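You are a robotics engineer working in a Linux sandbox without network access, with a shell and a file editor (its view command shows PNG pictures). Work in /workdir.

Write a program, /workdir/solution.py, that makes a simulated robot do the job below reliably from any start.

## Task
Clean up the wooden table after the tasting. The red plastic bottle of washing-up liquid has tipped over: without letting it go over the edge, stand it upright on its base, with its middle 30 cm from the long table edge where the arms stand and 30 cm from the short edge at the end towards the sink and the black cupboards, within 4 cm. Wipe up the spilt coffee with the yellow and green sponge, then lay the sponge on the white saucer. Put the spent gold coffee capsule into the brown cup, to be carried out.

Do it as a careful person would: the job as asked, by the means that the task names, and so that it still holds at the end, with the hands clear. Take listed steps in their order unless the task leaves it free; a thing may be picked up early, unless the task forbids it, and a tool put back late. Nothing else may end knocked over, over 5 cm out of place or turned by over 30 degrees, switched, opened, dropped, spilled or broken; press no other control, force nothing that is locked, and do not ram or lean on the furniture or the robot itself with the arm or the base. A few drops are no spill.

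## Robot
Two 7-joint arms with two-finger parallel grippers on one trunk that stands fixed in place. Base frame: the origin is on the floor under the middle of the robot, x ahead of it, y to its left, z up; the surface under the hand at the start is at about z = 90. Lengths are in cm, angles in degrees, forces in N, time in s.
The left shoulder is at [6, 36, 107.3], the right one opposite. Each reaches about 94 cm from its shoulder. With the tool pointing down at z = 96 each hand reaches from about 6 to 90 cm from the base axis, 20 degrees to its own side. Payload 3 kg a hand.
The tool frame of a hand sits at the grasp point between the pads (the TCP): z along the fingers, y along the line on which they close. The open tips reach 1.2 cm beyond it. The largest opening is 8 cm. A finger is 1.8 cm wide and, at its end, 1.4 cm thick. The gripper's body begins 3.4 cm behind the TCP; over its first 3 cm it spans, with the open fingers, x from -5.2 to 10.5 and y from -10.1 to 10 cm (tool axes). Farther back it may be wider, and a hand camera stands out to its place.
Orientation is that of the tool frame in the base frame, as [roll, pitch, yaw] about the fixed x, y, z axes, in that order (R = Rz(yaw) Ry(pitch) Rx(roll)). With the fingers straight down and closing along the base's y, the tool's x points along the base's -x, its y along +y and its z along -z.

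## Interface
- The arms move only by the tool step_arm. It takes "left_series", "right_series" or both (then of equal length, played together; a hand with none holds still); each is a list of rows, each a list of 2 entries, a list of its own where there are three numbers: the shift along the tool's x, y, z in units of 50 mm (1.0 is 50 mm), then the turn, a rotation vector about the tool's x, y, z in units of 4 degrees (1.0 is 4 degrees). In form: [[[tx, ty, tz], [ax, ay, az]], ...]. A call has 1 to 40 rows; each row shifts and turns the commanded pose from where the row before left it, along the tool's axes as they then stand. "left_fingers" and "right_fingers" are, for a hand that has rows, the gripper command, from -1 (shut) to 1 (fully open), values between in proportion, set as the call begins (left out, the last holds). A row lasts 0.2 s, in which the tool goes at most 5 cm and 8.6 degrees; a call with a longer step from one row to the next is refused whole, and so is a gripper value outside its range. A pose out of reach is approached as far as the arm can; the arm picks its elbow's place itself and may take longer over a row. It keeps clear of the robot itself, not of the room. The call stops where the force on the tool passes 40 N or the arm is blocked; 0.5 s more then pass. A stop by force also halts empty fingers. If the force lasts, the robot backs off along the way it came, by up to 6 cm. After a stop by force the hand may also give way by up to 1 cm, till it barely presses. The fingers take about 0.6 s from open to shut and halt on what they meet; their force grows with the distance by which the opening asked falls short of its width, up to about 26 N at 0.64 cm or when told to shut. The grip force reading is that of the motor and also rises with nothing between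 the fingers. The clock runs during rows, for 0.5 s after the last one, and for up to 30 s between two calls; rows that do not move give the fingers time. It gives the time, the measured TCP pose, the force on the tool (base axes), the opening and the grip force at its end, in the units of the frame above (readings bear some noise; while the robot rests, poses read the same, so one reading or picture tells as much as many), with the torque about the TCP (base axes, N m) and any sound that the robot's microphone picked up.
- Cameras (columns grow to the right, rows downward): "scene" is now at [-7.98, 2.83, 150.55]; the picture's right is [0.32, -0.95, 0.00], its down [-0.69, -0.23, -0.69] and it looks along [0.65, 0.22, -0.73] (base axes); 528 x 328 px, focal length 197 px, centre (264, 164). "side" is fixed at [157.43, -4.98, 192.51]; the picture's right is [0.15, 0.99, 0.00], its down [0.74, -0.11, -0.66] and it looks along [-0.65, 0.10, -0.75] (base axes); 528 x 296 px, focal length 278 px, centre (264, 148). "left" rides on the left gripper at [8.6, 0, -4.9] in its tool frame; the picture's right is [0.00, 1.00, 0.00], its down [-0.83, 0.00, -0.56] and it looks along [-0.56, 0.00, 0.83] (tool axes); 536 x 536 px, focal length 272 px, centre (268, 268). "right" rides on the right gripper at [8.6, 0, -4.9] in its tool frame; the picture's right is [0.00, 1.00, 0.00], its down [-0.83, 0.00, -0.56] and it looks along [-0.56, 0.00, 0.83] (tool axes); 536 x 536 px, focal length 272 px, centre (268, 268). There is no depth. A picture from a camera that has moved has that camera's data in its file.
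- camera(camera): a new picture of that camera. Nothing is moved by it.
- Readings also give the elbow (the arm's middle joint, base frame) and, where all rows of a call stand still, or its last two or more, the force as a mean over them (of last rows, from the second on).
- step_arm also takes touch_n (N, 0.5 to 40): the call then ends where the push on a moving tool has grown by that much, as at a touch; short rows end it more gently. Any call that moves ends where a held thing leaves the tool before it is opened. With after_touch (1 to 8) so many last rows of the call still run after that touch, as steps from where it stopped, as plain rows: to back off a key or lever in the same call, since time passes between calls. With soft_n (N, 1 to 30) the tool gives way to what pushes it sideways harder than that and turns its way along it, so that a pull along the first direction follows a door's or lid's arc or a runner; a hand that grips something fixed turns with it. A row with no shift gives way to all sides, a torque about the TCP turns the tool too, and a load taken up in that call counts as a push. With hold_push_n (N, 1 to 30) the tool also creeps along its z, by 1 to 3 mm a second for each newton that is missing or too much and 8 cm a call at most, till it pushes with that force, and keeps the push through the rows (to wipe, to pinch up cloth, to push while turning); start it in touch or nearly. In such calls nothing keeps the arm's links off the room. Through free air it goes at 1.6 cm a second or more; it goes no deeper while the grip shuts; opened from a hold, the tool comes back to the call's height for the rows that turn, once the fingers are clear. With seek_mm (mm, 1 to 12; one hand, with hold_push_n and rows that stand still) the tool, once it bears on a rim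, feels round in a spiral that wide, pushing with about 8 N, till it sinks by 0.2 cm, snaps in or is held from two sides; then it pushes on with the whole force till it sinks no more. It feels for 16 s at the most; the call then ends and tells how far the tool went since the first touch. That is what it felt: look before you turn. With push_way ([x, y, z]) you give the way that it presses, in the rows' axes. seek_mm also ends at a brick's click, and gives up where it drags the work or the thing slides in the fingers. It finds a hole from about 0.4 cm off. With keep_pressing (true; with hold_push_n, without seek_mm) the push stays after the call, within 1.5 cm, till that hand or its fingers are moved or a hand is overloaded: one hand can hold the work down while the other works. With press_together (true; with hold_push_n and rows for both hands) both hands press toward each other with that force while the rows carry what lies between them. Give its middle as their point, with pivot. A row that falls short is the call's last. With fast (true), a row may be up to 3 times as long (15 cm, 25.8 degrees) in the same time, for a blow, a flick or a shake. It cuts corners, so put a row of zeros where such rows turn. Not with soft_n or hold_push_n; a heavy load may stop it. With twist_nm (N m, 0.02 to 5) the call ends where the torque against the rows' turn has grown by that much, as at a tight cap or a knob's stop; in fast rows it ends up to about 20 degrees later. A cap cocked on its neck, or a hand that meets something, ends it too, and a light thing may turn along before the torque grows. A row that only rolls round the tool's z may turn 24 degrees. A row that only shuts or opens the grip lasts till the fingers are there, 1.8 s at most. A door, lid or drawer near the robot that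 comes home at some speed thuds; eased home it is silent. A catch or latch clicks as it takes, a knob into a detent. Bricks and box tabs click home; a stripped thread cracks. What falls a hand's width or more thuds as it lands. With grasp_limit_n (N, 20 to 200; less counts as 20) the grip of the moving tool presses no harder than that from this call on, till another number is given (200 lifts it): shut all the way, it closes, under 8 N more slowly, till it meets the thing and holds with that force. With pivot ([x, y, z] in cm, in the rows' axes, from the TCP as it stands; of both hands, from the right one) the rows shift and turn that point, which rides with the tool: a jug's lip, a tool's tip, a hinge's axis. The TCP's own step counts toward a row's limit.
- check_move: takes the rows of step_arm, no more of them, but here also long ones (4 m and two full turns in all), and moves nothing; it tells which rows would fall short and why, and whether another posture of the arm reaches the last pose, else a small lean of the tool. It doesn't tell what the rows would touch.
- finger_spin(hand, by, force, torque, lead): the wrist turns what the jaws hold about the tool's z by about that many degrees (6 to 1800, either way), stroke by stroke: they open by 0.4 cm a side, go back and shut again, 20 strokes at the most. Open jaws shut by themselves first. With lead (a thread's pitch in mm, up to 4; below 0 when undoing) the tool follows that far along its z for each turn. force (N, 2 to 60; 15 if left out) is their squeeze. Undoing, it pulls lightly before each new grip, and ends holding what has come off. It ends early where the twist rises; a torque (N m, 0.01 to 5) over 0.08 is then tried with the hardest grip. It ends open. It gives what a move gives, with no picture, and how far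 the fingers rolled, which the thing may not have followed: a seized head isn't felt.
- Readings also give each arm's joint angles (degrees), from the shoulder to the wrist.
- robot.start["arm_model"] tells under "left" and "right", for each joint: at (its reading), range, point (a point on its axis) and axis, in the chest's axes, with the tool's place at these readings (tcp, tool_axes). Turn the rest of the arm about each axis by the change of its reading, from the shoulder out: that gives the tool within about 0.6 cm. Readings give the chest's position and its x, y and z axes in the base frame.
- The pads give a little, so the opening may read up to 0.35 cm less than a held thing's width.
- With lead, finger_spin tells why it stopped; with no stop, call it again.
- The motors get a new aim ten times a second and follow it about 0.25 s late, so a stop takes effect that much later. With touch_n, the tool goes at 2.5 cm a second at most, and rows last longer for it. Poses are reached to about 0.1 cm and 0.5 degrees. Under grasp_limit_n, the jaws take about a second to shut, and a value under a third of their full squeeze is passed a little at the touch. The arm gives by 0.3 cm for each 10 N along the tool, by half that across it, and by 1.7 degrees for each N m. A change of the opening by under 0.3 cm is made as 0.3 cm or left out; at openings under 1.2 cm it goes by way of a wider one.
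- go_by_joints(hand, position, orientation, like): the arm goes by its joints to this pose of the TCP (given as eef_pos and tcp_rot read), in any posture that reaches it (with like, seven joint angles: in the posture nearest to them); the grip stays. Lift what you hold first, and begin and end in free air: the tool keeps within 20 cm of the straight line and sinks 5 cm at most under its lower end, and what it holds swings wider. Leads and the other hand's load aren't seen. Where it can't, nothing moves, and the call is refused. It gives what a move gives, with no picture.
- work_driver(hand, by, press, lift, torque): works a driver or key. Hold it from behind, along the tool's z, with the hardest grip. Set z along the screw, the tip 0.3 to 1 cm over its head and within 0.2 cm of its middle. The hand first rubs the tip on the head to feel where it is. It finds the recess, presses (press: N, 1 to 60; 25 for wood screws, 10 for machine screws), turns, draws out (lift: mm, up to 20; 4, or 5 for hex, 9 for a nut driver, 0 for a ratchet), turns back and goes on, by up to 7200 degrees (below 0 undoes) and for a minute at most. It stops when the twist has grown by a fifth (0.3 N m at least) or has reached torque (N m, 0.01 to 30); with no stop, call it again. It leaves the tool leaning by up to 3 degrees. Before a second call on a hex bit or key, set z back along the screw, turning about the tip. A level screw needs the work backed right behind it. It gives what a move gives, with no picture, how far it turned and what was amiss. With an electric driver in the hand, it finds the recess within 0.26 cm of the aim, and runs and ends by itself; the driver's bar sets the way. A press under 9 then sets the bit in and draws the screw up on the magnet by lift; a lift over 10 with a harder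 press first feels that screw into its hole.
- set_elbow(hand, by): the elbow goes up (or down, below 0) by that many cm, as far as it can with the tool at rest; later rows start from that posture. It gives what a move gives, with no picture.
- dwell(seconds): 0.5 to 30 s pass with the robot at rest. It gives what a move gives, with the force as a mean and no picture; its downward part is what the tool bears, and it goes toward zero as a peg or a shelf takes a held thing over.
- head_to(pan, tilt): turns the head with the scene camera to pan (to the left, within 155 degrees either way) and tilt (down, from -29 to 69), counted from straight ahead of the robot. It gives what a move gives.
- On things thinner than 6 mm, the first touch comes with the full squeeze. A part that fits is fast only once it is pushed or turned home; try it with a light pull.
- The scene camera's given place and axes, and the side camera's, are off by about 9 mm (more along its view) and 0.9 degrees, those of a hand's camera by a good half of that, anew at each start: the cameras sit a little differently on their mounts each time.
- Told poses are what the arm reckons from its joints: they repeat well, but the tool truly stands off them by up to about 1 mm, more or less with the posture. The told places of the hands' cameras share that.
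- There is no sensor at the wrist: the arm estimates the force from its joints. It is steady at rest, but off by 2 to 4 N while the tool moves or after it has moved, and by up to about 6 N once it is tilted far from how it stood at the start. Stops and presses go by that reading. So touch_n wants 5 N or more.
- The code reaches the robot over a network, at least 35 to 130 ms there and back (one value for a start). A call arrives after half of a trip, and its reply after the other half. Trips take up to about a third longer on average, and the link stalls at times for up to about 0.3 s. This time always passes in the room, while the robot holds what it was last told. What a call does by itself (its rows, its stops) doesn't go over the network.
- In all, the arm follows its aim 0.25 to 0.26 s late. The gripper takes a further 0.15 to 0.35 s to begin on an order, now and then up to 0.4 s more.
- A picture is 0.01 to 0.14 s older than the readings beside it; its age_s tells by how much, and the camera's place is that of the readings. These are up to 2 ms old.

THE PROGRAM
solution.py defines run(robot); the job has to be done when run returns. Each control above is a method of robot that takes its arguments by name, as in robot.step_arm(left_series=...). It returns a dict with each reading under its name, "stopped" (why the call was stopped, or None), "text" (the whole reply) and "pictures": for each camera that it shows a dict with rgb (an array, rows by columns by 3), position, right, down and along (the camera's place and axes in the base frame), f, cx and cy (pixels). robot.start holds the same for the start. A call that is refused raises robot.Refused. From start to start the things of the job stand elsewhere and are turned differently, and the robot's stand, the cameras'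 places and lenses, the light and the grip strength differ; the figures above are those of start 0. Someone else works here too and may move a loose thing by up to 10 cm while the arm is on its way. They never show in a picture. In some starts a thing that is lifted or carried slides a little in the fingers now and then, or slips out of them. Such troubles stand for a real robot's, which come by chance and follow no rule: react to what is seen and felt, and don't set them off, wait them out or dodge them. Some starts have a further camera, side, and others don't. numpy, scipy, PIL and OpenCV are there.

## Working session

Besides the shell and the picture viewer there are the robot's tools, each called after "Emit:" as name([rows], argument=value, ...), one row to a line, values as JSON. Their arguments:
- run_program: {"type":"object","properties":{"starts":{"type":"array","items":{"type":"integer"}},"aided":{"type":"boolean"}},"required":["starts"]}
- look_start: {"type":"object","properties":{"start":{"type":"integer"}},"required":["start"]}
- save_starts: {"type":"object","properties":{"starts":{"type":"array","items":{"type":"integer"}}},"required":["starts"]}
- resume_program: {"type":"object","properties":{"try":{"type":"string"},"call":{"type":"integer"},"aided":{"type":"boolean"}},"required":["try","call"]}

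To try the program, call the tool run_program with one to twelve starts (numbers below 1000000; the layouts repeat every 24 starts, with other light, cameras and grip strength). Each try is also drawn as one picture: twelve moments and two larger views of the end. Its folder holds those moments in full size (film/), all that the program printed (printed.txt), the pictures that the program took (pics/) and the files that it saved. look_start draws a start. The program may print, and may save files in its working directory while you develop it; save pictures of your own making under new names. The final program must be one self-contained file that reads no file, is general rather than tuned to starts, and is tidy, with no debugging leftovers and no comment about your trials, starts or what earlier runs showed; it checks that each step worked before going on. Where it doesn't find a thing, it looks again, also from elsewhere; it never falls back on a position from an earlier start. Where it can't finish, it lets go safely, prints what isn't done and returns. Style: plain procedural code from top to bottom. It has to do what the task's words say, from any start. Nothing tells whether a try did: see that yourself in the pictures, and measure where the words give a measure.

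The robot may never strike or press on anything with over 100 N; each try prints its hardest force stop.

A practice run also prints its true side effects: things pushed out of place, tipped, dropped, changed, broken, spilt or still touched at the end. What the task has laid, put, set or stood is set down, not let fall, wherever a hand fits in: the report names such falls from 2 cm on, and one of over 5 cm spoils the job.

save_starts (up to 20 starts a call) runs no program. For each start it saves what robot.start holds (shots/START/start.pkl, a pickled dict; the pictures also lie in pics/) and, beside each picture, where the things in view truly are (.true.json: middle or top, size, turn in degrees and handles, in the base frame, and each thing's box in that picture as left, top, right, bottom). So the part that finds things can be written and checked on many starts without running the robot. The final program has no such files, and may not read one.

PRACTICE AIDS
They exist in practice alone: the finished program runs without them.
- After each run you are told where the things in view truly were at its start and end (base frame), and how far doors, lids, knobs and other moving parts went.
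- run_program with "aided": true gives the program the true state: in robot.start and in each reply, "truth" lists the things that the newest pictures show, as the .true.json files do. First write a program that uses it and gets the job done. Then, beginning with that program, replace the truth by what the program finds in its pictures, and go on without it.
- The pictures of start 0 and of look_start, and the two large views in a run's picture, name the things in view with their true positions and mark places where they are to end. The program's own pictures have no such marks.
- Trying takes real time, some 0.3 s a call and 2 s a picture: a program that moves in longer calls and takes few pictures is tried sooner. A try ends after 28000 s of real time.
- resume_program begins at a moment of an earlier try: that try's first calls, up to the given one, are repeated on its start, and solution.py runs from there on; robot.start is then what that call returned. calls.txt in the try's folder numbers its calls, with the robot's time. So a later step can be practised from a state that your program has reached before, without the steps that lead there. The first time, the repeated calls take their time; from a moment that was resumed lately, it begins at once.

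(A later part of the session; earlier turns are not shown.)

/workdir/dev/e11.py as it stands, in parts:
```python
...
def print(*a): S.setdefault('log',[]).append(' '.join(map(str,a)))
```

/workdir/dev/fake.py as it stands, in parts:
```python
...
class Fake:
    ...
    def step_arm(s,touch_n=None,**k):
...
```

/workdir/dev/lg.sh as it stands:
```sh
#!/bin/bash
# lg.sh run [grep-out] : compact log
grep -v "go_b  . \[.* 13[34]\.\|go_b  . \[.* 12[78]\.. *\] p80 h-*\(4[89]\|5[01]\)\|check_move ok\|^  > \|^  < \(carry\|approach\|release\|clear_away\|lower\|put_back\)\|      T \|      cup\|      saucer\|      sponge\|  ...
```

```bash
cd /workdir && cat src/g_jobs.py
```

```text
# ---------------------------------------------------------------- looking round

def survey_views(variant):
    """Pictures of the table from three places for each hand. Each variant uses other places."""
    middle = table_point(*TABLE_SIZE / 2)[1] if state["table"] else 0.0
    aside, ahead = [(23, 0), (33, -3), (13, 5)][variant % 3]
    views = []
    for hand, side in zip(HANDS, (1, -1)):
        x, y, _ = shoulder(hand)
        across = np.clip(middle + side * aside - y, -50, 50)
        farthest = np.sqrt((74 + min(ahead, 0)) ** 2 - across ** 2)
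        for forward, pitch in ((30 + ahead, 72), (48 + ahead, 56), (farthest, 56)):
            if travel_to(hand, np.array([x + forward, y + across, 134]), pitch):
                views.append(look(hand))
        park()
    return views


def take_stock(views, margin=1.5):
    """Finds the things, the coffee and the clutter in the survey's pictures."""
    cup = find_cup(views)
    saucer = find_saucer(views, cup)
    if not state["spill"].any():
        puddle = find_spill(views)
        state["spill"] = state["spill"] if puddle is None else puddle
    state["coffee"] = coffee_left(views)
    elsewhere = ~ndimage.binary_dilation(state["coffee"], disc(1))
    if cup is not None:
        elsewhere &= apart(GRID, cup[0]) > CUP_RADIUS + 1
    state["capsule_in_cup"] = cup is not None and gold_in_cup(views, cup)
    state["things"] = {"cup": cup, "saucer": saucer, "sponge": find_sponge(views, saucer), "bottle": find_bottle(views),
                       "capsule": None if state["capsule_in_cup"] else find_capsule(views, elsewhere)}
    state["clutter"] = map_clutter(views, margin)
    state["views"] = views


def coffee_left(views):
    """The cells in and around the spill that still show coffee."""
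    cells = ndimage.binary_dilation(state["spill"], disc(2)) & (colour_map(views, "coffee", TABLE_Z) > 0.4)
    return cells if cells.sum() * CELL ** 2 > 0.6 else np.zeros_like(cells)


def known(name):
    if state["things"][name] is None:
        raise Trouble(f"the {name} is not to be seen")
    return state["things"][name]


def look_closer(hand, name, leg):
    """Looks at a thing from close by, and returns the leg corrected by what that shows."""
    before, views = known(name), [look(hand)]
    if name == "capsule":
        now = find_capsule(views, apart(GRID, before[0]) < 4)
    else:
        least = {"bottle": 12, "sponge": 16, "saucer": 11, "cup": 5}[name]
        now = fitted(views, name, before, np.r_[1, 1, 0, 5 * (abs(before[1][2]) > 0.9)], least)
    if now is None or apart(now[0], before[0]) > 1.5:
        raise Trouble(f"the {name} is no longer where it was")
    state["things"][name] = now
    return [compose(now, compose(inverse(before), pose)) for pose in leg]


# ---------------------------------------------------------------- taking and setting down

def grasp_leg(pose):
    """The way to a grasp along the fingers, from where the hand's camera sees the thing well."""
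    return [shifted(pose, -9 * pose[1][:, 2]), pose]


def reach_around(name, options, opening):
    """Brings the fingers around a thing, up to the leg's second pose. Returns the hand and the leg, or None."""
    chosen = approach(options, opening, name)
    if chosen is None:
        return None
    hand, leg = chosen[0], look_closer(chosen[0], name, chosen[1])
    if opening < OPEN:
        set_fingers(hand, opening)
    state["way_out"] = leg[:1]
    move(hand, leg[:2], 0.5, touch_n=7)
    return hand, leg


def lift(hand, name, opening, squeeze, shift=HOVER * UP):
    """Closes the fingers on a thing and lifts it a little."""
    set_fingers(hand, opening, squeeze)
    pose = pose_of(hand)
    state["load"] = {"name": name, "grip": compose(inverse(pose), known(name)), "from": pose}
    check_load(hand)
    state["way_out"] = []
    move(hand, [shifted(pose, UP), shifted(pose, shift)], 0.8)


def holding_at(pose):
    """The tool's pose that has the load at this pose."""
    return compose(pose, inverse(state["load"]["grip"]))


def lower_to_touch(hand, leg, early=2.0):
    """Follows a leg and goes on downwards till the load bears on something, at most so much before the leg's end."""
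    state["way_out"] = leg[:1]
    stopped = follow(hand, leg + [shifted(leg[-1], -1.5 * UP)], 0.4, touch_n=6)
    check_load(hand)
    if not stopped or pose_of(hand)[0][2] > leg[-1][0][2] + early:
        raise Trouble(f"the {state['load']['name']} did not come to rest where it should")


def release(hand, way_out):
    """Opens the fingers just enough and leaves the thing where it is."""
    name, pose = state["load"]["name"], compose(pose_of(hand), state["load"]["grip"])
    set_fingers(hand, reading(hand, "grip_width") + {"bottle": 3, "sponge": 2.8, "capsule": 1}[name])
    state["things"][name], state["load"], state["way_out"] = pose, None, []
    follow(hand, [shifted(pose_of(hand), way_out)], 1.0)


def put_back(hand):
    """Sets the load down where it was taken from or, failing that, where it is."""
    origin = state["load"]["from"]
    try:
        carry([(0, hand, [shifted(origin, HOVER * UP), origin])], *SHAPES)
    except Trouble as trouble:
        print(trouble)
    if state["load"]:
        pose = pose_of(hand)
        follow(hand, [shifted(pose, (TABLE_Z - pose[0][2]) * UP)], 0.4, touch_n=6)
        release(hand, -9 * pose[1][:, 2])


def clear_away():
    """Leaves the working hand empty and parked, whatever has happened before."""
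    hand = state["working"]
    if state["load"] and state["way_out"]:
        follow(hand, state["way_out"], 1.0)
        state["way_out"] = []
    if state["load"]:
        put_back(hand)
    if state["way_out"]:
        if is_gripping(hand):
            set_fingers(hand, reading(hand, "grip_width") + 1.5)
        follow(hand, state["way_out"], 1.0)
        state["way_out"] = []
    park()


# ---------------------------------------------------------------- the bottle

def bottle_goal():
    return table_point(*BOTTLE_GOAL)


def bottle_stands():
    bottle = state["things"]["bottle"]
    return bottle is not None and is_upright(bottle) and apart(bottle[0], bottle_goal()) < 3


def bottle_grasp(bottle, along, back, flip=0):
    """The tool across the lying bottle at this distance from its base. Unflipped, the camera is towards the cap."""
    return compose(bottle, (np.array([along, 0, back]), pointing(flip, 90)))


def lifting_options(hand, bottle):
    """The fingers only just span the bottle: they come in at its waist, centre it, and move up to its balance."""
    return [(cost, hand, grasp_leg(bottle_grasp(bottle, BOTTLE_WAIST, back)) + [bottle_grasp(bottle, along, back)])
            for cost, along, back in ((0, BOTTLE_BALANCE, 0), (1, BOTTLE_BALANCE, 0.5), (2, BOTTLE_BALANCE - 1, 0))]


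def saucer_leans_on_bottle():
    """Whether a part of the lying bottle is under the tilted saucer."""
    saucer = state["things"]["saucer"]
    if saucer is None or saucer[1][2, 2] > 0.99:
        return False
    body = placed(SHAPES["bottle"], compose(inverse(saucer), known("bottle")))
    heights = body[apart(body, np.zeros(2)) < SAUCER_RADIUS, 2]
    return len(heights) > 0 and heights.mean() < -0.4


def place_beside_saucer():
    """The bottle's pose once it is drawn sideways from under the saucer, which then settles where it lies."""
    position, axes = known("bottle")
    away = level(heading_of(axes[:, 1])) * np.sign((position - known("saucer")[0]) @ axes[:, 1])
    return position + 10 * away + 0.4 * axes[:, 0], axes


def place_with_room(hand):
    """The nearest pose that the lying bottle can slide to, and where the hand has room to lift it."""
    (position, axes), field = known("bottle"), clearance_field("bottle")
    arm = BOTTLE_BALANCE * axes[:, 0]

    def slid(shift, spin):
        return position + shift + arm - turn(spin * UP) @ arm, turn(spin * UP) @ axes

    for distance, spin, heading in itertools.product((3, 8, 13, 18), (0, 30, -30, 60, -60), range(0, 360, 45)):
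        shift = distance * level(heading)
        way = np.array([placed(SHAPES["bottle"][::53], slid(part * shift, part * spin)) for part in (0.4, 0.7, 1)])
        free = on_table(way, 4).all() and clearance(field, way).min() > 0 and not state["coffee"][cells_of(way[-1])].any()
        if free and all(any(feasible(lifting_options(hand, slid(shift, spin + off))[:1], hand_points(OPEN), field - 2))
                        for off in (-12, 12)):
            return slid(shift, spin)
    raise Trouble("there is no room to lift the bottle")


def slide_bottle(place):
    """Slides the lying bottle over the table, by its waist or else by its tip."""
    for along, opening, back in ((BOTTLE_WAIST, OPEN, 0.1), (BOTTLE_TIP, 3.2, 0.4)):
        options = [(flip / 360 + (hand == "left") / 2, hand,
                    grasp_leg(bottle_grasp(known("bottle"), along, back, flip)) + [bottle_grasp(place, along, back, flip)])
                   for hand in HANDS for flip in (0, 180)]
        roomy = [option for option in rank(options, hand_points(opening), clearance_field("bottle")) if option[0] < 4]
        reached = reach_around("bottle", roomy, opening)
        if reached:
            hand, leg = reached
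            set_fingers(hand, 0)
            if not is_gripping(hand):
                raise Trouble("the fingers missed the bottle")
            state["way_out"] = grasp_leg(leg[2])[:1]
            follow(hand, leg[2:], 0.4, touch_n=20)
            set_fingers(hand, opening)
            state["way_out"] = grasp_leg(pose_of(hand))[:1]
            return
    raise Trouble("there is no room to take hold of the bottle")


def move_standing_bottle(hand):
    """Carries the bottle by its cap from where it stands to its place."""
    cap = known("bottle")[0] + (BOTTLE_COLLAR + 0.9) * UP
    options = [(abs(off) / 90, hand, grasp_leg((cap, pointing(bearing(hand, cap) + off, 90)))) for off in range(-90, 91, 45)]
    if not reach_around("bottle", options, OPEN):
        raise Trouble("there is no room to take hold of the bottle")
    lift(hand, "bottle", 0, 200)
    tool = holding_at((bottle_goal(), known("bottle")[1]))
    lower_to_touch(hand, carry([(0, hand, [shifted(tool, HOVER * UP), tool])]))
    release(hand, 6 * UP)


def swing_of(grip):
    """By how much the held bottle's cap is tilted back towards the hand."""
    return np.degrees(np.arctan2(-grip[1][2, 0], grip[1][0, 0]))


def bottle_has_swung(hand):
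    """Looks how the bottle sits in the fingers, and tells whether the hand has to make up for a change."""
    before = state["load"]["grip"]
    now = find_bottle_in_hand(look(hand), pose_of(hand), before)
    if now is None:
        return False
    swung = abs(swing_of(now) - swing_of(before)) > 3.5 and -now[0][0] < BOTTLE_SHOULDER  # from there on it hangs plumb
    if swung or np.linalg.norm(now[0] - before[0]) > 1:
        state["load"]["grip"] = now
    return swung


def standing_options(hand):
    """Ways to stand the held bottle on its place, best with the wrist turned across the arm."""
    goal, grip = bottle_goal(), state["load"]["grip"]
    pitch = max(swing_of(grip), -7)  # any lower, the wrist would meet the table
    options = []
    for off in range(30, 91, 10):
        axes = pointing(bearing(hand, goal) + off, pitch)
        tool = goal - axes @ grip[0], axes
        options.append((abs(off - 60) / 20, hand, [shifted(tool, HOVER * UP), tool]))
    return options


def stand_bottle():
    hand = "right"  # the bottle's place is at that arm's end of the table
    if is_upright(known("bottle")):
        return move_standing_bottle(hand)
    if saucer_leans_on_bottle():
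        return slide_bottle(place_beside_saucer())
    reached = reach_around("bottle", lifting_options(hand, known("bottle")), OPEN)
    if not reached:
        return slide_bottle(place_with_room(hand))
    set_fingers(hand, 0)
    set_fingers(hand, OPEN)
    state["way_out"] = grasp_leg(reached[1][2])[:1]
    move(hand, reached[1][2:], 0.5, touch_n=10)
    lift(hand, "bottle", 0, 200, 3 * UP + 1.3 * at_height(known("bottle")[1][:, 0], 0))
    bottle_has_swung(hand)
    for _ in range(3):
        carry(standing_options(hand))
        if not bottle_has_swung(hand):
            break
    hanging = compose(pose_of(hand), state["load"]["grip"])[0][2] - TABLE_Z
    lower_to_touch(hand, [pose_of(hand), shifted(pose_of(hand), -max(hanging, HOVER) * UP)], early=np.inf)
    release(hand, -9 * level(heading_of(pose_of(hand)[1][:, 2])))


# ---------------------------------------------------------------- the coffee and the sponge

def coffee_is_wiped():
    return state["spill"].any() and not state["coffee"].any()


def sponge_is_on_saucer():
    sponge, saucer = state["things"]["sponge"], state["things"]["saucer"]
    return sponge is not None and saucer is not None and apart(sponge[0], saucer[0]) < 2.5


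def sponge_grasps(hands):
    """Across the sponge's width, with the fingers straight down or leaning along its length."""
    options = []
    for hand, flip, lean in itertools.product(hands, (0, 180), (0, -12, 12, -24, 24)):
        tool = compose(known("sponge"), (-UP, pointing(flip, 90 + lean)))
        stretch = max(apart(shoulder(hand), place) for place in (tool[0], known("saucer")[0]))
        options.append((abs(lean) / 12 + stretch / 20, hand, grasp_leg(tool)))
    return options


def turn_cost(hand, tool):
    return np.linalg.norm(turn_between(pose_of(hand)[1], tool[1])) / 150


def wiping_options(hand):
    """Overlapping lanes across the coffee, with the sponge's long side leading."""
    options = []
    for heading, overshoot in itertools.product(range(0, 360, 15), (2.5, 1.0, -0.5)):
        axes = turn(heading * UP)
        cells = at_height(GRID[state["coffee"]], TABLE_Z + SPONGE_SIZE[2]) @ axes
        (near, right, z), (far, left, _) = cells.min(0), cells.max(0)
        half = max((far - near) / 2 - 1.5, 0.5)
        lanes = (near + far) / 2 + np.linspace(-half, half, 2 + int(half / 1.5))
        ends = [right - overshoot, left + overshoot]
        leg = [holding_at((axes @ [lane, end, z], axes))
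               for count, lane in enumerate(lanes) for end in ends[::(-1) ** count]]
        options.append((turn_cost(hand, leg[0]) - 0.4 * overshoot, hand, [shifted(leg[0], HOVER * UP)] + leg))
    return options


def inspecting_options(hand):
    """Poses from which the hand's camera sees the whole spill past the sponge."""
    middle = at_height(GRID[state["spill"]].mean(0), TABLE_Z + 9)
    poses = [(middle - 13 * level(heading), pointing(heading, 58)) for heading in range(0, 360, 15)]
    return [(turn_cost(hand, pose), hand, [pose]) for pose in poses]


def wipe(hand):
    leg = carry(wiping_options(hand))
    lower_to_touch(hand, leg[:2])
    state["way_out"] = []
    depth = (pose_of(hand)[0][2] - leg[1][0][2]) * UP
    stopped = follow(hand, [shifted(pose, depth) for pose in leg[2:]], 1.2, hold_push_n=6,
                     push_way=(-UP @ leg[1][1]).tolist())
    move(hand, [shifted(pose_of(hand), HOVER * UP)], 1.0)
    if stopped:
        raise Trouble(f"the wiping was stopped ({stopped})")
    carry(inspecting_options(hand))
    state["coffee"] = coffee_left([look(hand)])


def laying_options(hand):
    """Ways to lay the held sponge in the middle of the saucer, after a look at it from beside."""
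    options = []
    for heading in range(0, 360, 15):
        tool = holding_at((at_height(known("saucer")[0], TABLE_Z + SPONGE_SIZE[2] + 1), turn(heading * UP)))
        above = shifted(tool, 4.5 * UP)
        options.append((turn_cost(hand, tool), hand, [shifted(above, -4 * at_height(tool[1][:, 0], 0)), above, tool]))
    return options


def wipe_and_lay_sponge():
    if not state["spill"].any():
        raise Trouble("the spilt coffee is not to be seen")
    reached = reach_around("sponge", sponge_grasps(HANDS), 7.8)
    if not reached:
        raise Trouble("there is no room to take hold of the sponge")
    hand = reached[0]
    lift(hand, "sponge", 4.2, 200)
    for _ in range(4):
        if state["coffee"].any():
            wipe(hand)
    leg = look_closer(hand, "saucer", carry(laying_options(hand), "saucer"))
    move(hand, leg[1:2])
    lower_to_touch(hand, leg[1:])
    release(hand, 6 * UP)


# ---------------------------------------------------------------- the capsule

def capsule_grasps(hands, foot):
    options = []
    for hand, pitch, off in itertools.product(hands, (80, 70, 62, 55, 48), range(-180, 180, 6)):
        tool = at_height(foot, TABLE_Z + 2), pointing(bearing(hand, foot) + off, pitch)
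        options.append((abs(pitch - 66) / 30 + abs(off) / 90, hand, grasp_leg(tool)))
    return options


def cup_hands():
    """The hands that reach into the cup."""
    rim = known("cup")[0]
    return [hand for hand in HANDS
            if spare_reach(hand, (rim - 2.2 * level(bearing(hand, rim)), pointing(bearing(hand, rim), 40))) > 0.4]


def capsule_is_at_hand():
    """False where the capsule lies beyond the hand that would have to bring it to the cup."""
    if state["things"]["capsule"] is None or state["things"]["cup"] is None or not cup_hands():
        return True
    options = capsule_grasps(cup_hands(), known("capsule")[0])
    return any(feasible(options, hand_points(5.6), clearance_field("capsule")))


def take_capsule(hands):
    reached = reach_around("capsule", capsule_grasps(hands, known("capsule")[0]), 5.6)
    if not reached:
        raise Trouble("there is no room to take hold of the capsule")
    lift(reached[0], "capsule", 0, 20)
    return reached[0]


def pass_capsule_over():
    """Sets the capsule down on a free spot that both hands reach."""
    hand = take_capsule(HANDS)
    spots = at_height(GRID[::6, ::6].reshape(-1, 2), TABLE_Z)
    stretch = np.max([apart(spots, shoulder(either)) for either in HANDS], 0)
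    room = clearance(clearance_field(), spots[:, None])
    free = on_table(spots, 15) & (room > 5) & (stretch < 82) & (apart(spots, bottle_goal()) > 22)
    if state["spill"].any():
        free &= apart(spots, GRID[state["spill"]].mean(0)) > 22
    options = []
    for spot, cost in zip(spots[free], (apart(spots, known("cup")[0]) / 20 - room / 3)[free]):
        for heading in range(0, 360, 30):
            tool = holding_at((spot, turn(heading * UP)))
            options.append((cost + turn_cost(hand, tool), hand, [shifted(tool, HOVER * UP), tool]))
    lower_to_touch(hand, carry(options))
    release(hand, -6 * pose_of(hand)[1][:, 2])


def dropping_options(hand):
    """Ways to bring the held capsule into the cup, the better the deeper it gets."""
    rim = known("cup")[0]
    shape = hand_points(reading(hand, "grip_width") + 1)
    middle = placed(CAPSULE_HEIGHT / 2 * UP, state["load"]["grip"])
    options = []
    for pitch, off in itertools.product((88, 78, 68, 60, 53, 47, 42, 37), range(-60, 61, 6)):
        heading = bearing(hand, rim) + off
        axes = pointing(heading, pitch)
        for ahead, aside in itertools.product((1.5, 0.7, 0, -0.7, -1.4, -2), (0, -1.2, 1.2)):
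            position = at_height(rim + ahead * level(heading) + aside * level(heading + 90) - axes @ middle, 0)
            points = placed(shape, (position, axes))
            position[2] = TABLE_Z + np.max(np.interp(apart(points, rim), *CUP_SECTION.T) - points[:, 2])
            lowest = (position + axes @ middle)[2]
            if lowest < rim[2] + 0.5:
                above = position + (rim[2] + 3 - lowest) * UP, axes
                options.append((0.7 * (lowest - TABLE_Z) + 0.3 * np.hypot(ahead, aside) + abs(off) / 60, hand,
                                [shifted(above, -5 * level(heading)), above, (position, axes)]))
    return options


def put_capsule_in_cup():
    if not cup_hands():
        raise Trouble("the cup is out of reach")
    hand = take_capsule(cup_hands())
    leg = look_closer(hand, "cup", carry(dropping_options(hand), "cup"))
    move(hand, leg[1:2], 1.5)
    state["way_out"] = leg[1:2]
    follow(hand, leg[1:], 0.4, touch_n=6)
    check_load(hand)
    look_closer(hand, "cup", leg)
    if pose_of(hand)[0][2] > leg[2][0][2] + 1.5:
        raise Trouble("the capsule did not get into the cup")
    release(hand, leg[1][0] - leg[2][0])
    follow(hand, leg[:1])


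# ---------------------------------------------------------------- the whole job

# Each step: what is wrong while it is open, how to tell that it is done, and how to do it.
STEPS = [
    ("the capsule is beyond the hand that reaches the cup", capsule_is_at_hand, pass_capsule_over),
    ("the bottle does not stand on its place", bottle_stands, stand_bottle),
    ("the coffee is not wiped up or the sponge is not on the saucer",
     lambda: coffee_is_wiped() and sponge_is_on_saucer(), wipe_and_lay_sponge),
    ("the capsule is not in the cup", lambda: state["capsule_in_cup"], put_capsule_in_cup),
]
TRIES = 8


def begin(robot):
    """Finds the table and how the hands' cameras sit. Returns the first survey's pictures, or None."""
    start = robot.start
    state.update(
        robot=robot, readings=dict(start), mounts={hand: np.zeros(6) for hand in HANDS},
        arms={hand: {key: np.array(value, float) for key, value in start["arm_model"][hand].items()} for hand in HANDS},
        chest=(np.array(start["chest position"], float), np.array(start["chest axes"], float).T),
        things=dict.fromkeys(SHAPES), clutter=np.full(GRID.shape[:2], TABLE_Z), spill=np.zeros(GRID.shape[:2], bool),
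        load=None, opening=OPEN, working="right", way_out=[])
    first = [make_view(camera, start["pictures"][camera]) for camera in HANDS]
    state["table"] = find_table(first + [make_view("scene", start["pictures"]["scene"])])
    for variant in range(3):
        views = survey_views(variant)
        state["table"] = find_table(views) if views else None
        if state["table"]:
            calibrate_mounts(first + views)
            state["table"] = find_table(views) or state["table"]
            return views
    return None


def run(robot):
    views = begin(robot)
    if views is None:
        print("Not done: the table is not to be seen.")
        return
    take_stock(views)
    tries = [0] * len(STEPS)
    variant = 0
    while True:
        step = next((step for step, (_, done, _) in enumerate(STEPS) if tries[step] < TRIES and not done()), None)
        if step is None:
            break
        tries[step] += 1
        try:
            STEPS[step][2]()
            variant = 0
        except (Trouble, robot.Refused) as trouble:
            print(f"Looking again: {trouble}.")
            variant += 1
        clear_away()
        take_stock(survey_views(variant) or state["views"], 1.5 if variant < 4 else 0)
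    undone = [wrong for wrong, done, _ in STEPS if not done()]
    print("Not done: " + "; ".join(undone) + "." if undone else "All done.")
```

```bash
cd /workdir && ls runs | tail -14; cat dev/debug.py; cat dev/tr.py; python3 dev/tr.py 026_start74 caps | head -30
```

```text
024_start64
025_start55
026_start55
026_start58
026_start66
026_start68
026_start69
026_start70
026_start71
026_start73
026_start74
026_start76
026_start79
026_start83


# ================================================================ DEBUG
import pickle, time
np.set_printoptions(precision=1, suppress=True, linewidth=220)
_log = open("log.txt", "w")
_truth = {}
_pics = []
def _say(*a):
    print(*a, file=_log, flush=True)
def _desc(h):
    p, R = pose_of(h)
    return "%s %s p%.0f h%.0f w%.1f g%.1f F%s" % (h[0], p, np.degrees(np.arctan2(-R[2, 2], R[2, 0])), heading_of(R[:, 0] + R[:, 2]), reading(h, "grip_width"), reading(h, "finger_force"), reading(h, "force"))
_command = command
_n = [0]
def command(name, **k):
    _n[0] += 1
    try:
        r = _command(name, **k)
    except Exception as e:
        _say(_n[0], name, "REFUSED", str(e)[:300]); raise
    t = r.get("truth")
    if t:
        for x in (t["things"] if isinstance(t, dict) else t): _truth[x["name"]] = x
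    h = k.get("hand") or k.get("camera") or ("left" if "left_series" in k else "right")
    if name == "camera":
        pic = dict(r["pictures"][h]); pic["rgb"] = np.asarray(pic["rgb"]); pic["cam"] = h; pic["call"] = _n[0]; pic["truth"] = dict(_truth)
        _pics.append(pic); _say(_n[0], "camera", h, "pic", len(_pics) - 1)
    elif name == "check_move":
        _say(_n[0], name, r["text"][:200].replace("\n", " ") if "fall short" in r["text"] else "ok")
    else:
        extra = {a: (len(b) if "series" in a else b) for a, b in k.items() if a not in ("hand", "position", "orientation", "like", "push_way")}
        _say(_n[0], "t%.0f" % r["clock"], name[:4], " ".join("%s=%s" % (a.split("_")[-1] if "series" in a or "fingers" in a else a[:5], round(b, 2)) for a, b in extra.items()), _desc(h), "STOP " + r["stopped"][8:].split(";")[0].replace("the force on the tool changed by as much as was asked", "touch") if r.get("stopped") else "", [l for l in r["text"].split("\n") if "sound" in l or "heard" in l or "microphone" in l] or "")
    return r
def _wrap(name, show=lambda a, r: ""):
    f = globals()[name]
    def g(*a, **k):
        _say("  >", name); t0 = time.process_time()
        try:
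            r = f(*a, **k)
        except Trouble as e:
            _say("  ! ", name, e); raise
        _say("  <", name, "%.1fs" % (time.process_time() - t0), show(a, r))
        return r
    globals()[name] = g
def _things(*a):
    out = []
    for n, p in state["things"].items():
        out.append("%s %s" % (n, None if p is None else "%s x%s z%s" % (p[0], p[1][:, 0].round(2).tolist(), p[1][:, 2].round(2).tolist())))
    return "\n      ".join([""] + out + ["coffee %.1f in_cup %s goal %s" % (state["coffee"].sum() / 4, state["capsule_in_cup"], bottle_goal())] +
                           ["T %s %s yaw %s tilt %s" % (n, x["centre"], x.get("yaw"), x.get("tilt")) for n, x in _truth.items() if any(w in n for w in ("sauc", "cup", "spon", "caps", "wash"))])
_wrap("take_stock", _things)
_wrap("look_closer", lambda a, r: "%s %s shift %s" % (a[1], state["things"][a[1]][0], (r[-1][0] - a[2][-1][0]).round(2).tolist()))
_wrap("bottle_has_swung", lambda a, r: "%s grip %s swing %.1f base %s up%s" % (r, state["load"]["grip"][0], swing_of(state["load"]["grip"]), compose(pose_of(a[0]), state["load"]["grip"])[0], compose(pose_of(a[0]), state["load"]["grip"])[1][:, 0].round(3).tolist()))
_wrap("wipe", lambda a, r: "coffee %.1f" % (state["coffee"].sum() / 4))
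for _f in ("approach", "carry", "clear_away", "lower_to_touch", "release", "put_back", "slide_bottle", "place_with_room", "move_standing_bottle", "make_way"): _wrap(_f)
_fit = fit_outline
def fit_outline(views, name, pose, slack):
    a, p = _fit(views, name, pose, slack)
    if len(views) == 1:
        colour, miss, middle, reach = OUTLINES[name]
        _say("    fit", name, "agreed %.1f of %.1f" % (a, outline_rays(views[0], colour, pose[0] + middle * pose[1][:, 0], reach)[:, 6].sum()))
    return a, p
_fbh = find_bottle_in_hand
def find_bottle_in_hand(*a):
    g = _fbh(*a); _say("    in hand", g and "%s swing %.1f" % (g[0], swing_of(g))); return g
_run = run
def run(robot):
    try:
        _run(robot)
    finally:
        for p in _pics: p["rgb"] = cv2.imencode(".png", p["rgb"])[1]
        pickle.dump({"pics": _pics, "mounts": state["mounts"], "table": state["table"], "truth": _truth}, open("views.pkl", "wb"))
        print("clock %.0f calls %d" % (state["readings"]["clock"], _n[0]))
exec(open('/workdir/dev/lib.py').read())
P=loadrun(sys.argv[1]); last=None
for i,p in enumerate(P):
    T=[v for k,v in p['truth'].items() if sys.argv[2] in k]
    if T and (T[0]['centre'],T[0].get('tilt'))!=last:
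        last=(T[0]['centre'],T[0].get('tilt')); print(i,'call',p['call'],last,T[0].get('yaw'),'tool',toolpose(p)[0])
0 call 3 ([95.7, 21.8, 91.3], 0) -72.0 tool [ 35.9   29.95 134.05]
46 call 201 ([102.2, 14.7, 91.3], 0) -74.0 tool [ 32.89  40.17 134.02]
```

```bash
cd /workdir && bash dev/lg.sh 026_start74 | head -150
```

```text
 pics 0 1 2 3 4 5
 bottle [39.7 2. 92.5] x[1.0, -0.01, -0.0] z[0.0, -0.0, 1.0]
 coffee 58.2 in_cup False goal [ 54.8 -22.9 90. ]
 < make_way 0.0s 
16 t33 go_b r [ 46.7 1.9 127.9] p90 h-1 w8.0 g0.1 F[-1.3 0.7 0.5] 
18 t38 series=22 r [ 46.7 1.9 101.5] p90 h-1 w8.0 g0.0 F[0.5 0.4 0.4] 
 pics 6
 fit bottle agreed 40.3 of 56.9
 < look_closer 0.0s bottle [39.7 2. 92.5] shift [-0.05, -0.04, 0.0]
20 t43 series=19 touch=7 r [46.6 2. 92.5] p90 h-1 w8.0 g0.0 F[-1.4 0.9 1.4] 
21 t45 series=5 fingers=-1.0 r [46.6 2. 92.5] p90 h0 w7.1 g42.3 F[-0.8 0.7 0.9] 
22 t47 series=5 fingers=1.0 r [46.6 2. 92.5] p90 h0 w8.0 g0.1 F[-0.9 0.6 0.9] 
23 t49 series=7 touch=10 r [49.8 1.8 92.4] p90 h-1 w8.0 g0.1 F[-0.8 1.8 0.2] 
24 t51 series=5 fingers=-1.0 r [49.8 1.8 92.5] p90 h-1 w7.7 g42.2 F[-0.9 1.2 0.2] 
25 t52 series=5 r [51.1 1.9 95.5] p90 h-1 w7.7 g41.3 F[-0.7 0.7 -5.6] 
 pics 7
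 in hand [-10.1 -0. -0.1] swing -0.3
 < bottle_has_swung 0.1s False grip [-10.1 -0. -0. ] swing 0.1 base [41. 2. 95.5] up[1.0, -0.01, -0.001]
28 t62 series=40 r [ 57.5 -12. 99.9] p56 h151 w7.7 g41.9 F[ 1.1 3.4 -3.6] 
29 t67 series=21 r [ 54.9 -22.8 102.8] p-0 h75 w7.7 g42.3 F[3.9 4.2 8.7] 
 pics 8
 in hand [-11.5 -0. 0.6] swing 3.1
 < bottle_has_swung 0.1s False grip [-11.5 -0. 0.6] swing 3.1 base [ 55. -22.3 91.3] up[-0.014, -0.052, 0.999]
31 t68 series=11 touch=6 r [ 54.9 -22.8 102.8] p-0 h75 w7.7 g42.3 F[ 3.7 4. -0.1] STOP in row 3 (right hand): touch 
32 t70 series=5 fingers=1.0 r [ 54.8 -22.8 102.8] p-0 h75 w8.0 g0.0 F[ 3.2 3.8 -0.5] 
33 t72 series=10 r [ 52.4 -31.5 102.8] p-0 h75 w8.0 g0.0 F[ 1.6 4.3 -1.3] 
34 t78 series=21 r [ 52.5 -31.4 128.1] p0 h75 w8.0 g0.0 F[ 2.8 4.4 -1.7] 
35 t84 go_b r [ 28. -62. 128.] p80 h-50 w8.0 g0.0 F[ 0. 0.4 -0.1] 
 pics 9 10 11 12 13 14
 bottle [ 53. -29.9 90. ] x[0.0, 0.0, 1.0] z[-0.36, -0.93, 0.0]
 coffee 56.5 in_cup False goal [ 54.8 -22.9 90. ]
 < make_way 0.0s 
50 t106 go_b r [ 53. -29.8 127.9] p90 h7 w8.0 g0.0 F[-1.3 -0.6 -0.1] 
52 t112 series=22 r [ 53. -30. 119.5] p90 h7 w8.0 g0.0 F[-1.2 -0.5 1.1] 
 pics 15
 fit bottle agreed 32.0 of 32.4
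 < look_closer 0.0s bottle [ 53. -29.9 90. ] shift [0.1, -0.06, 0.0]
54 t116 series=20 touch=7 r [ 53. -29.9 110.4] p90 h5 w8.0 g0.1 F[-0.8 0.7 1.4] 
55 t119 series=5 fingers=-1.0 r [ 53. -29.9 110.4] p90 h5 w3.0 g42.5 F[-0.9 1.1 1.5] 
56 t120 series=4 r [ 53. -29.9 112.8] p90 h5 w3.0 g42.0 F[-1.4 0.4 -5.7] 
58 t126 series=22 r [ 54.8 -22.7 112.8] p90 h5 w1.7 g42.1 F[-2.2 -0.6 0.3] 
59 t127 series=11 touch=6 r [ 54.8 -22.8 112.7] p90 h5 w1.7 g42.2 F[-0.9 0.5 0.3] STOP in row 3 (right hand): touch 
 ! lower_to_touch the bottle did not come to rest where it should
 ! move_standing_bottle the bottle did not come to rest where it should
60 t128 series=1 r [ 54.8 -22.8 112.7] p90 h5 w1.7 g41.8 F[-1. 0.7 0.3] 
62 t133 series=22 r [ 53. -29.8 112.7] p90 h5 w1.7 g42.2 F[-0.5 1.6 0.3] 
63 t134 series=40 touch=6 r [ 53. -29.8 112.7] p90 h5 w1.7 g42.4 F[-1. 0.4 0.4] STOP in row 2 (right hand): touch 
64 t136 series=5 fingers=0.18 r [ 53.1 -29.9 112.7] p90 h5 w4.7 g0.1 F[-1.5 0. 0. ] 
65 t139 series=10 r [ 53. -29.8 121.7] p90 h5 w4.7 g0.2 F[-1.7 -0.5 0.3] 
66 t144 series=21 r [ 53. -29.9 128.1] p90 h5 w4.7 g0.0 F[-0.7 0.8 -1.6] 
67 t146 series=5 fingers=1.0 r [ 53. -29.9 128.1] p90 h5 w8.0 g0.1 F[-0.7 0.9 -1.5] 
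68 t148 go_b r [ 28. -62. 128.] p80 h-49 w8.0 g0.2 F[-0.1 0.4 -0.8] 
 pics 16 17 18
75 t156 go_b l [ 28. 62. 128.] p80 h50 w8.0 g0.0 F[ 1.8 -0.3 0.2] 
 pics 19 20 21
 bottle [ 52.9 -29.6 90. ] x[0.0, 0.0, 1.0] z[-0.37, -0.93, 0.0]
 coffee 56.8 in_cup False goal [ 54.8 -22.9 90. ]
 < make_way 0.0s 
83 t169 go_b r [ 53. -29.6 128. ] p90 h8 w8.0 g0.1 F[-0.3 -0.4 0.1] 
85 t174 series=22 r [ 52.8 -29.8 119.3] p90 h8 w8.0 g0.1 F[-0.1 -0.2 1.1] 
 pics 22
 fit bottle agreed 31.3 of 32.1
 < look_closer 0.0s bottle [ 53. -29.7 90. ] shift [0.04, -0.05, 0.0]
87 t179 series=20 touch=7 r [ 53.1 -29.7 110.5] p90 h5 w8.0 g0.1 F[-0.8 0.5 0.9] 
88 t181 series=5 fingers=-1.0 r [ 53.1 -29.7 110.5] p90 h5 w3.0 g42.2 F[-1.1 0. 0.8] 
89 t183 series=4 r [ 53.1 -29.7 112.9] p90 h5 w1.7 g41.8 F[-1. 1. 2.1] 
91 t188 series=22 r [ 54.9 -22.9 112.8] p90 h3 w1.7 g42.1 F[-1.4 -2. 4.3] 
92 t190 series=11 touch=6 r [ 54.9 -22.9 112.8] p90 h4 w1.7 g41.9 F[-0.6 -0.1 1.6] STOP in row 3 (right hand): touch 
 ! lower_to_touch the bottle did not come to rest where it should
 ! move_standing_bottle the bottle did not come to rest where it should
93 t190 series=1 r [ 54.9 -22.8 112.8] p90 h5 w1.7 g42.3 F[-0.9 -0.7 1.5] 
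95 t196 series=22 r [ 53. -29.6 112.8] p90 h6 w1.7 g42.1 F[-1.4 2.2 0.3] 
96 t197 series=40 touch=6 r [ 53. -29.6 112.8] p90 h6 w1.7 g42.6 F[-0.8 0.9 0.5] STOP in row 2 (right hand): touch 
97 t199 series=5 fingers=0.18 r [ 53. -29.7 112.8] p90 h6 w4.7 g0.0 F[-0.8 0.7 0.5] 
98 t201 series=9 r [ 53. -29.6 121.8] p90 h5 w4.7 g0.0 F[-0.3 -0.4 -0.7] 
99 t206 series=21 r [ 53. -29.8 127.8] p90 h6 w4.7 g0.1 F[-0.6 0.1 -0.9] 
100 t208 series=5 fingers=1.0 r [ 53. -29.8 127.8] p90 h6 w8.0 g0.0 F[-0.7 0.1 -0.9] 
 pics 23 24 25 26 27 28
 bottle [ 52.8 -29.1 90. ] x[0.0, 0.0, 1.0] z[-0.32, -0.95, 0.0]
 coffee 56.2 in_cup False goal [ 54.8 -22.9 90. ]
 < make_way 0.0s 
116 t234 go_b r [ 52.8 -29.1 127.9] p90 h-82 w8.0 g0.0 F[-1.7 -0.6 -0.8] 
118 t239 series=22 r [ 52.8 -29.1 119.4] p90 h-82 w8.0 g0.0 F[0. 0.1 1.2] 
 pics 29
 fit bottle agreed 32.5 of 32.5
 < look_closer 0.0s bottle [ 52.8 -29.5 90. ] shift [-0.01, -0.38, 0.0]
120 t243 series=20 touch=7 r [ 52.8 -29.5 110.5] p90 h-82 w8.0 g0.0 F[0. 0.3 1.1] 
121 t246 series=5 fingers=-1.0 r [ 52.8 -29.5 110.5] p90 h-82 w3.0 g42.6 F[0.3 0.2 1.7] 
122 t247 series=4 r [ 52.8 -29.6 112.8] p90 h-82 w3.0 g41.8 F[-1.3 0.3 -5.5] 
124 t252 series=22 r [ 54.6 -22.9 112.7] p90 h-82 w3.0 g42.4 F[-0.2 0.5 -5.5] 
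125 t255 series=11 touch=6 r [ 54.7 -22.9 110.5] p90 h-82 w3.0 g42.7 F[-0.2 0.5 -4. ] STOP in row 9 (right hand): touch 
126 t257 series=5 fingers=0.5 r [ 54.7 -22.9 110.5] p90 h-82 w6.0 g0.1 F[-0.7 0.3 1.1] 
127 t259 series=7 r [ 54.7 -22.9 116.6] p90 h-82 w6.0 g0.1 F[-2.1 0.2 -0.9] 
 < move_standing_bottle 0.5s 
128 t264 series=21 r [ 54.7 -22.8 127.8] p90 h-82 w6.0 g0.1 F[-0.3 1. -0.5] 
129 t266 series=5 fingers=1.0 r [ 54.7 -22.8 127.9] p90 h-82 w8.0 g0.1 F[0. 0.6 0.4] 
130 t269 go_b r [ 28. -62. 128.] p80 h-50 w8.0 g0.0 F[ 0.5 -0.4 -0.6] 
 pics 30 31 32
137 t278 go_b l [ 28. 62. 128.] p80 h50 w8.0 g0.0 F[ 1.1 -0.9 1.5] 
 pics 33 34 35
144 t288 go_b r [ 28. -62. 128.] p80 h-50 w8.0 g0.1 F[0. 0. 0.2] 
 bottle [ 54.7 -22.7 90. ] x[0.0, 0.0, 1.0] z[-0.37, -0.93, 0.0]
 coffee 57.5 in_cup False goal [ 54.8 -22.9 90. ]
 < make_way 0.0s 
145 t290 go_b l [ 34.9 53.3 128. ] p90 h56 w8.0 g0.0 F[0.9 0.3 0.5] 
147 t296 series=22 l [ 35. 53.2 101.2] p90 h55 w8.0 g0.1 F[-0.8 -0.9 0.3] 
 pics 36
 fit sponge agreed 25.6 of 25.6
 < look_closer 0.0s sponge [35. 53.6 93.2] shift [0.1, 0.33, 0.0]
149 t297 series=5 fingers=0.95 l [ 35. 53.2 101.2] p90 h55 w8.0 g0.1 F[-0.8 -0.8 0.1] 
150 t302 series=20 touch=7 l [35. 53.7 92.3] p90 h56 w8.0 g0.0 F[-0.2 -1.2 1. ] 
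151 t304 series=5 fingers=0.05 l [35. 53.7 92.3] p90 h56 w4.3 g6.6 F[ 0.9 -1.9 2.5] 
152 t305 series=4 l [35. 53.7 94.6] p90 h56 w5.7 g3.0 F[ 1.9 0.2 -0.1] 
154 t311 series=22 l [45.6 9.9 94.7] p90 h30 w4.3 g6.6 F[-0.8 0. 0.9] 
155 t314 series=11 touch=6 l [45.6 10. 92.2] p89 h30 w4.3 g6.7 F[ 1.8 -0.5 3.4] STOP in row 10 (left hand): touch 
156 t322 series=40 hold_=6 l [45.4 20.9 91.9] p90 h30 w4.3 g6.7 F[ 1.6 -5.2 5.7] 
157 t324 series=5 hold_=6 l [42.5 26. 91.9] p90 h30 w4.3 g6.4 F[ 3.7 -3.7 4.2] 
158 t325 series=3 l [42.4 26.1 94. ] p90 h30 w4.3 g6.2 F[-0.4 -0.5 -0.3] 
160 t330 series=22 l [31.3 14.6 99. ] p58 h15 w4.3 g6.2 F[1.1 0.3 1.2] 
 pics 37
 < wipe 0.9s coffee 0.0
163 t336 series=22 l [61.4 18.2 97.9] p89 h16 w4.3 g6.3 F[-0.4 -0.4 0.4] 
 pics 38
 fit saucer agreed 21.0 of 21.2
 < look_closer 0.0s saucer [65.2 19.1 92.3] shift [-0.08, -0.02, -0.0]
165 t337 series=2 l [65.2 19. 97.8] p90 h15 w4.3 g6.4 F[ 0.8 -0.7 -0.3] 
166 t341 series=17 touch=6 l [65.3 19. 92.7] p90 h15 w4.3 g6.7 F[ 1.5 -1.8 2. ] STOP in row 17 (left hand): touch 
167 t344 series=5 fingers=0.79 l [65.3 19.1 92.7] p90 h15 w7.2 g0.1 F[ 1.3 -1. 0.5] 
168 t346 series=7 l [65.3 19.1 98.6] p90 h15 w7.2 g0.1 F[ 1.3 -1.5 -1.1] 
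169 t351 series=21 l [ 65.4 19.1 127.9] p90 h15 w7.2 g0.0 F[ 1.1 -0.7 1.3] 
170 t353 series=5 fingers=1.0 l [ 65.3 19.1 127.9] p90 h15 w8.0 g0.1 F[ 0.8 -1.1 2.3] 
 pics 39 40 41
178 t365 go_b l [ 28. 62. 128.] p80 h49 w8.0 g0.0 F[ 1.2 -0.8 1.5] 
 pics 42 43 44
 bottle [ 54.6 -22.6 90. ] x[-0.0, 0.0, 1.0] z[-0.3, -0.95, 0.0]
 coffee 0.0 in_cup False goal [ 54.8 -22.9 90. ]
 < make_way 0.0s 
186 t379 go_b l [ 85.4 22.6 128. ] p48 h-3 w8.0 g0.2 F[0.2 0.8 1.7] 
188 t384 series=22 l [89.4 22.1 98.7] p48 h-3 w8.0 g0.1 F[1. 2.4 2.7] 
 pics 45
 < look_closer 0.0s capsule [95.8 21.8 90. ] shift [0.41, 0.15, 0.0]
190 t386 series=5 fingers=0.4 l [89.4 22.1 98.7] p48 h-3 w5.5 g0.0 F[1.1 2.2 2.6] 
191 t390 series=20 touch=7 l [95.8 21.8 92. ] p48 h-3 w5.5 g0.2 F[ 0.7 -0.6 1.6] 
192 t395 series=5 fingers=-1.0 grasp=20 l [95.8 21.8 92. ] p48 h-3 w0.0 g0.1 F[ 0.9 -0.5 1.4] 
193 t396 dwel secon=1 r [ 28. -62. 128.] p80 h-50 w8.0 g0.1 F[-0.5 0.1 -0.8] 
194 t398 series=5 fingers=-0.62 l [95.8 21.8 92. ] p48 h-3 w1.5 g0.0 F[ 0.9 -0.6 1.8] 
195 t400 dwel secon=1 r [ 28. -62. 128.] p80 h-50 w8.0 g0.1 F[-0.5 0.2 -0.7] 
196 t402 series=9 l [89.8 22.2 98.7] p48 h-3 w1.5 g0.0 F[ 0.8 -0.2 0.8] 
197 t407 series=21 l [ 85.9 22.7 128.1] p48 h-3 w1.5 g0.0 F[1.5 0.6 0.5] 
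198 t410 series=5 fingers=1.0 l [ 85.9 22.7 128.1] p48 h-3 w8.0 g0.0 F[1.5 0.4 0.6] 
```

```bash
cd /workdir && ls runs/026_start74; sed -n 186,196p runs/026_start74/calls.txt | cut -c1-200; cat dev/build.sh; cat dev/lib.py; ls dev
```

```text
calls.txt
film
film.png
log.txt
pics
printed.txt
solution.py
views.pkl
186 378.6 s go_by_joints
187 378.7 s check_move
188 383.7 s step_arm
189 383.8 s camera
190 385.6 s step_arm
191 390.2 s step_arm
192 394.6 s step_arm
193 396.2 s dwell
194 398.2 s step_arm
195 399.8 s dwell
196 402.2 s step_arm
#!/bin/bash
# usage: build.sh [debug]
cd /workdir; cat src/[a-g]_*.py > solution.py
if [ -n "$1" ]; then cat dev/debug.py >> solution.py; fi
python3 -m py_compile solution.py && wc -l solution.py
import sys,glob,pickle,time
exec(''.join(open(f).read() for f in sorted(glob.glob('/workdir/src/[a-g]_*.py'))))
np.set_printoptions(precision=2,suppress=True,linewidth=250)
def loadrun(r):
    d=pickle.load(open(glob.glob(f'/workdir/runs/{r}*/views.pkl')[0] if not r.startswith('/') else r,'rb'))
    for p in d['pics']: p['rgb']=cv2.imdecode(p['rgb'],1)
    state.update(mounts=d['mounts'],table=d['table'],load=None,spill=np.zeros(GRID.shape[:2],bool))
    return d['pics']
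def montage(ims,cols,out='/workdir/dev/m.png',scale=1):
    ims=list(ims)
    while len(ims)%cols: ims.append(np.zeros_like(ims[0]))
    m=np.vstack([np.hstack(ims[i:i+cols]) for i in range(0,len(ims),cols)])
    cv2.imwrite(out,cv2.resize(m,None,fx=scale,fy=scale,interpolation=cv2.INTER_AREA)[...,::-1])
def toolpose(p):
    R=np.array([p['right'],p['down'],p['along']]).T
    C=np.array([[0,1,0],[-0.829,0,-0.559],[-0.559,0,0.829]]).T
    A=R@C.T
    return np.array(p['position'])-A@[8.6,0,-4.9],A
def setup(r,i0,n=6,spill=None):
    P=loadrun(r); ST=pickle.load(open('/workdir/shots/0/start.pkl','rb'))
    state.update(arms={hand: {key: np.array(value, float) for key, value in ST["arm_model"][hand].items()} for hand in HANDS},chest=(np.array(ST['chest position']),np.eye(3)),working=None,way_out=[],opening=8)
    V=[make_view(p['cam'],p) for p in P[i0:i0+n]]; take_stock(V); return P,V
def heightmap(out='/workdir/dev/m.png'):
    H=np.maximum(state['clutter'],thing_heights(SHAPES))-90
    im=cv2.applyColorMap(np.clip(H*12,0,255).astype(np.uint8),cv2.COLORMAP_TURBO); im[~on_table(GRID)]//=3
    cv2.imwrite(out,cv2.resize(im[::-1,::-1],None,fx=2,fy=2,interpolation=cv2.INTER_NEAREST))
build.sh
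data.py
debug.py
e1.py
e10.py
e11.py
e2.py
e3.py
e4.py
e5.py
e6.py
e7.py
e8.py
e9.py
ed.py
fake.py
kin0.py
lg.sh
lib.py
lib0.py
m.png
m1.png
m2.png
m3.png
masks.py
mont.py
mounts.pkl
reg.py
show.py
summ.py
t1.py
t10.py
t11.py
t12.py
t13.py
t14.py
t15.py
t16.py
t17.py
t18.py
t19.py
t2.py
t20.py
t21.py
t22.py
t3.py
t4.py
t5.py
t6.py
t7.py
t8.py
t8b.py
t9.py
t9b.py
tr.py
vis0.py
```

```bash
cd /workdir && for r in 024_start54 024_start58 024_start59 024_start61 026_start58; do echo $r; python3 dev/tr.py $r caps | head -4; done
```

```text
024_start54
0 call 3 ([75.7, -49.9, 91.3], 0) 47.0 tool [ 35.93  22.84 134.06]
7 call 30 ([80.9, -54.6, 91.3], 0) 47.0 tool [ 32.96  35.26 134.05]
14 call 59 ([65.9, -15.9, 91.3], 0) 54.0 tool [ 41.01  15.28 134.02]
46 call 185 ([88.4, 7.4, 99.0], 20) 75.0 tool [87.99  7.65 99.61]
024_start58
0 call 3 ([78.4, 22.7, 91.3], 0) 15.0 tool [ 36.07  35.14 134.09]
34 call 141 ([85.7, 23.5, 91.3], 0) 30.0 tool [ 33.08  45.14 134.09]
41 call 164 ([92.0, 17.0, 98.9], 25) 11.0 tool [92.02 17.09 99.63]
42 call 167 ([97.2, 15.5, 95.0], 25) 11.0 tool [97.21 15.63 95.75]
024_start59
0 call 3 ([89.5, -7.4, 91.3], 0) 61.0 tool [ 35.85  30.55 134.03]
7 call 34 ([77.1, -3.1, 91.3], 0) 121.0 tool [ 35.83  30.17 134.07]
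32 call 136 ([69.9, -4.2, 91.3], 0) 122.0 tool [ 32.85  40.16 134.04]
39 call 159 ([90.1, 10.4, 99.1], 28) 45.0 tool [89.68 10.5  99.77]
024_start61
0 call 3 ([70.0, -2.4, 91.3], 0) 42.0 tool [ 36.1   31.5  134.03]
25 call 106 ([62.9, 0.8, 91.3], 0) 38.0 tool [ 33.09  45.21 134.1 ]
32 call 129 ([79.8, 20.5, 98.8], 6) -68.0 tool [79.94 20.42 99.72]
33 call 132 ([84.9, 19.3, 93.5], 7) -68.0 tool [85.1  19.21 94.4 ]
026_start58
0 call 3 ([78.4, 22.7, 91.3], 0) 15.0 tool [ 36.03  35.17 134.06]
27 call 107 ([92.0, 16.8, 98.8], 25) 10.0 tool [92.04 16.97 99.64]
28 call 110 ([97.2, 15.4, 95.1], 25) 9.0 tool [97.24 15.61 95.92]
29 call 118 ([97.7, 15.3, 92.0], 0) 6.0 tool [ 36.05  35.14 134.08]
```

```bash
cd /workdir && cp solution.py dev/solution_026.py && cat > solution.py <<'E'
import numpy as np
def run(robot):
    def t(r): 
        T=r.get("truth"); T=T["things"] if isinstance(T,dict) else T
        return [(x["name"],x["centre"],x.get("yaw"),x.get("tilt")) for x in (T or []) if "caps" in x["name"]]
    r=robot.camera(camera="left"); print("A",r["clock"],t(r))
    r=robot.step_arm(left_series=[[[0,0,0],[0,0,0]]]*5,left_fingers=-1,grasp_limit_n=20); print(r["text"][:600])
    r=robot.camera(camera="left"); print("B",r["clock"],t(r))
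E
```

```text
(no output)
```

Emit:
resume_program(try="026_start74", call=191, aided=true)

```text
start 74: the program crashed; ended at 390 s after 1 calls; force stops 0; side effects: none; picture: runs/027_start74/film.png
truly, at the start (base frame, cm): washing-up liquid middle [50.9, 2.0, 92.5], turned -91.0 degrees; tasting table top [75.0, 7.4, 90.0], turned -90.0 degrees; sponge middle [34.9, 53.4, 91.6]; saucer middle [65.4, 18.9, 91.0], turned 82.0 degrees; coffee capsule middle [95.7, 21.8, 91.3], turned -72.0 degrees; coffee cup middle [91.2, 7.2, 92.9], turned -164.0 degrees; kitchen scale tare button middle [52.4, 46.4, 91.9], slid to -0.0 (shut 0.0, open 0.2); tamper middle [36.9, 1.9, 94.1], turned -90.0 degrees
truly, at the end (base frame, cm): washing-up liquid middle [54.7, -22.6, 101.2], turned -21.0 degrees; tasting table top [75.0, 7.4, 90.0], turned -90.0 degrees; sponge middle [65.1, 18.9, 92.7]; saucer middle [65.4, 18.9, 91.0], turned 82.0 degrees; coffee capsule middle [102.2, 14.7, 91.3], turned -74.0 degrees; coffee cup middle [91.2, 7.2, 92.9], turned -164.0 degrees; coffee server middle [93.2, 39.4, 96.0], turned -86.0 degrees; server lid middle [93.3, 38.3, 101.7], turned -86.0 degrees; coffee bag middle [94.2, -8.1, 99.2], turned -109.0 degrees
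truly, parts that move: kitchen scale tare button slides from 0 (shut) to 2 (open) mm: -0 at the start, -0 to -0 on the way, -0 at the end
Traceback (most recent call last):
  File "solution.py", line 6, in run
    r=robot.camera(camera="left"); print("A",r["clock"],t(r))
                                             ~^^^^^^^^^
KeyError: 'clock'
```

```bash
cd /workdir && cat > solution.py <<'E'
import numpy as np
def run(robot):
    def t(r): 
        T=r.get("truth"); T=T["things"] if isinstance(T,dict) else T
        return [(x["name"],x["centre"],x.get("yaw"),x.get("tilt")) for x in (T or []) if "wash" in x["name"]]
    r=robot.camera(camera="right"); print("A",t(r))
    r=robot.step_arm(right_series=[[[0.2,0,-0.02],[0,0,0]]]*6); print(r["right_eef_pos"],r["right_force"])
    r=robot.camera(camera="right"); print("B",t(r))
    r=robot.step_arm(right_series=[[[0,0,-0.2],[0,0,0]]]*9); print(r["right_eef_pos"],r["right_force"])
    r=robot.camera(camera="right"); print("C",t(r))
E
```

```text
(no output)
```

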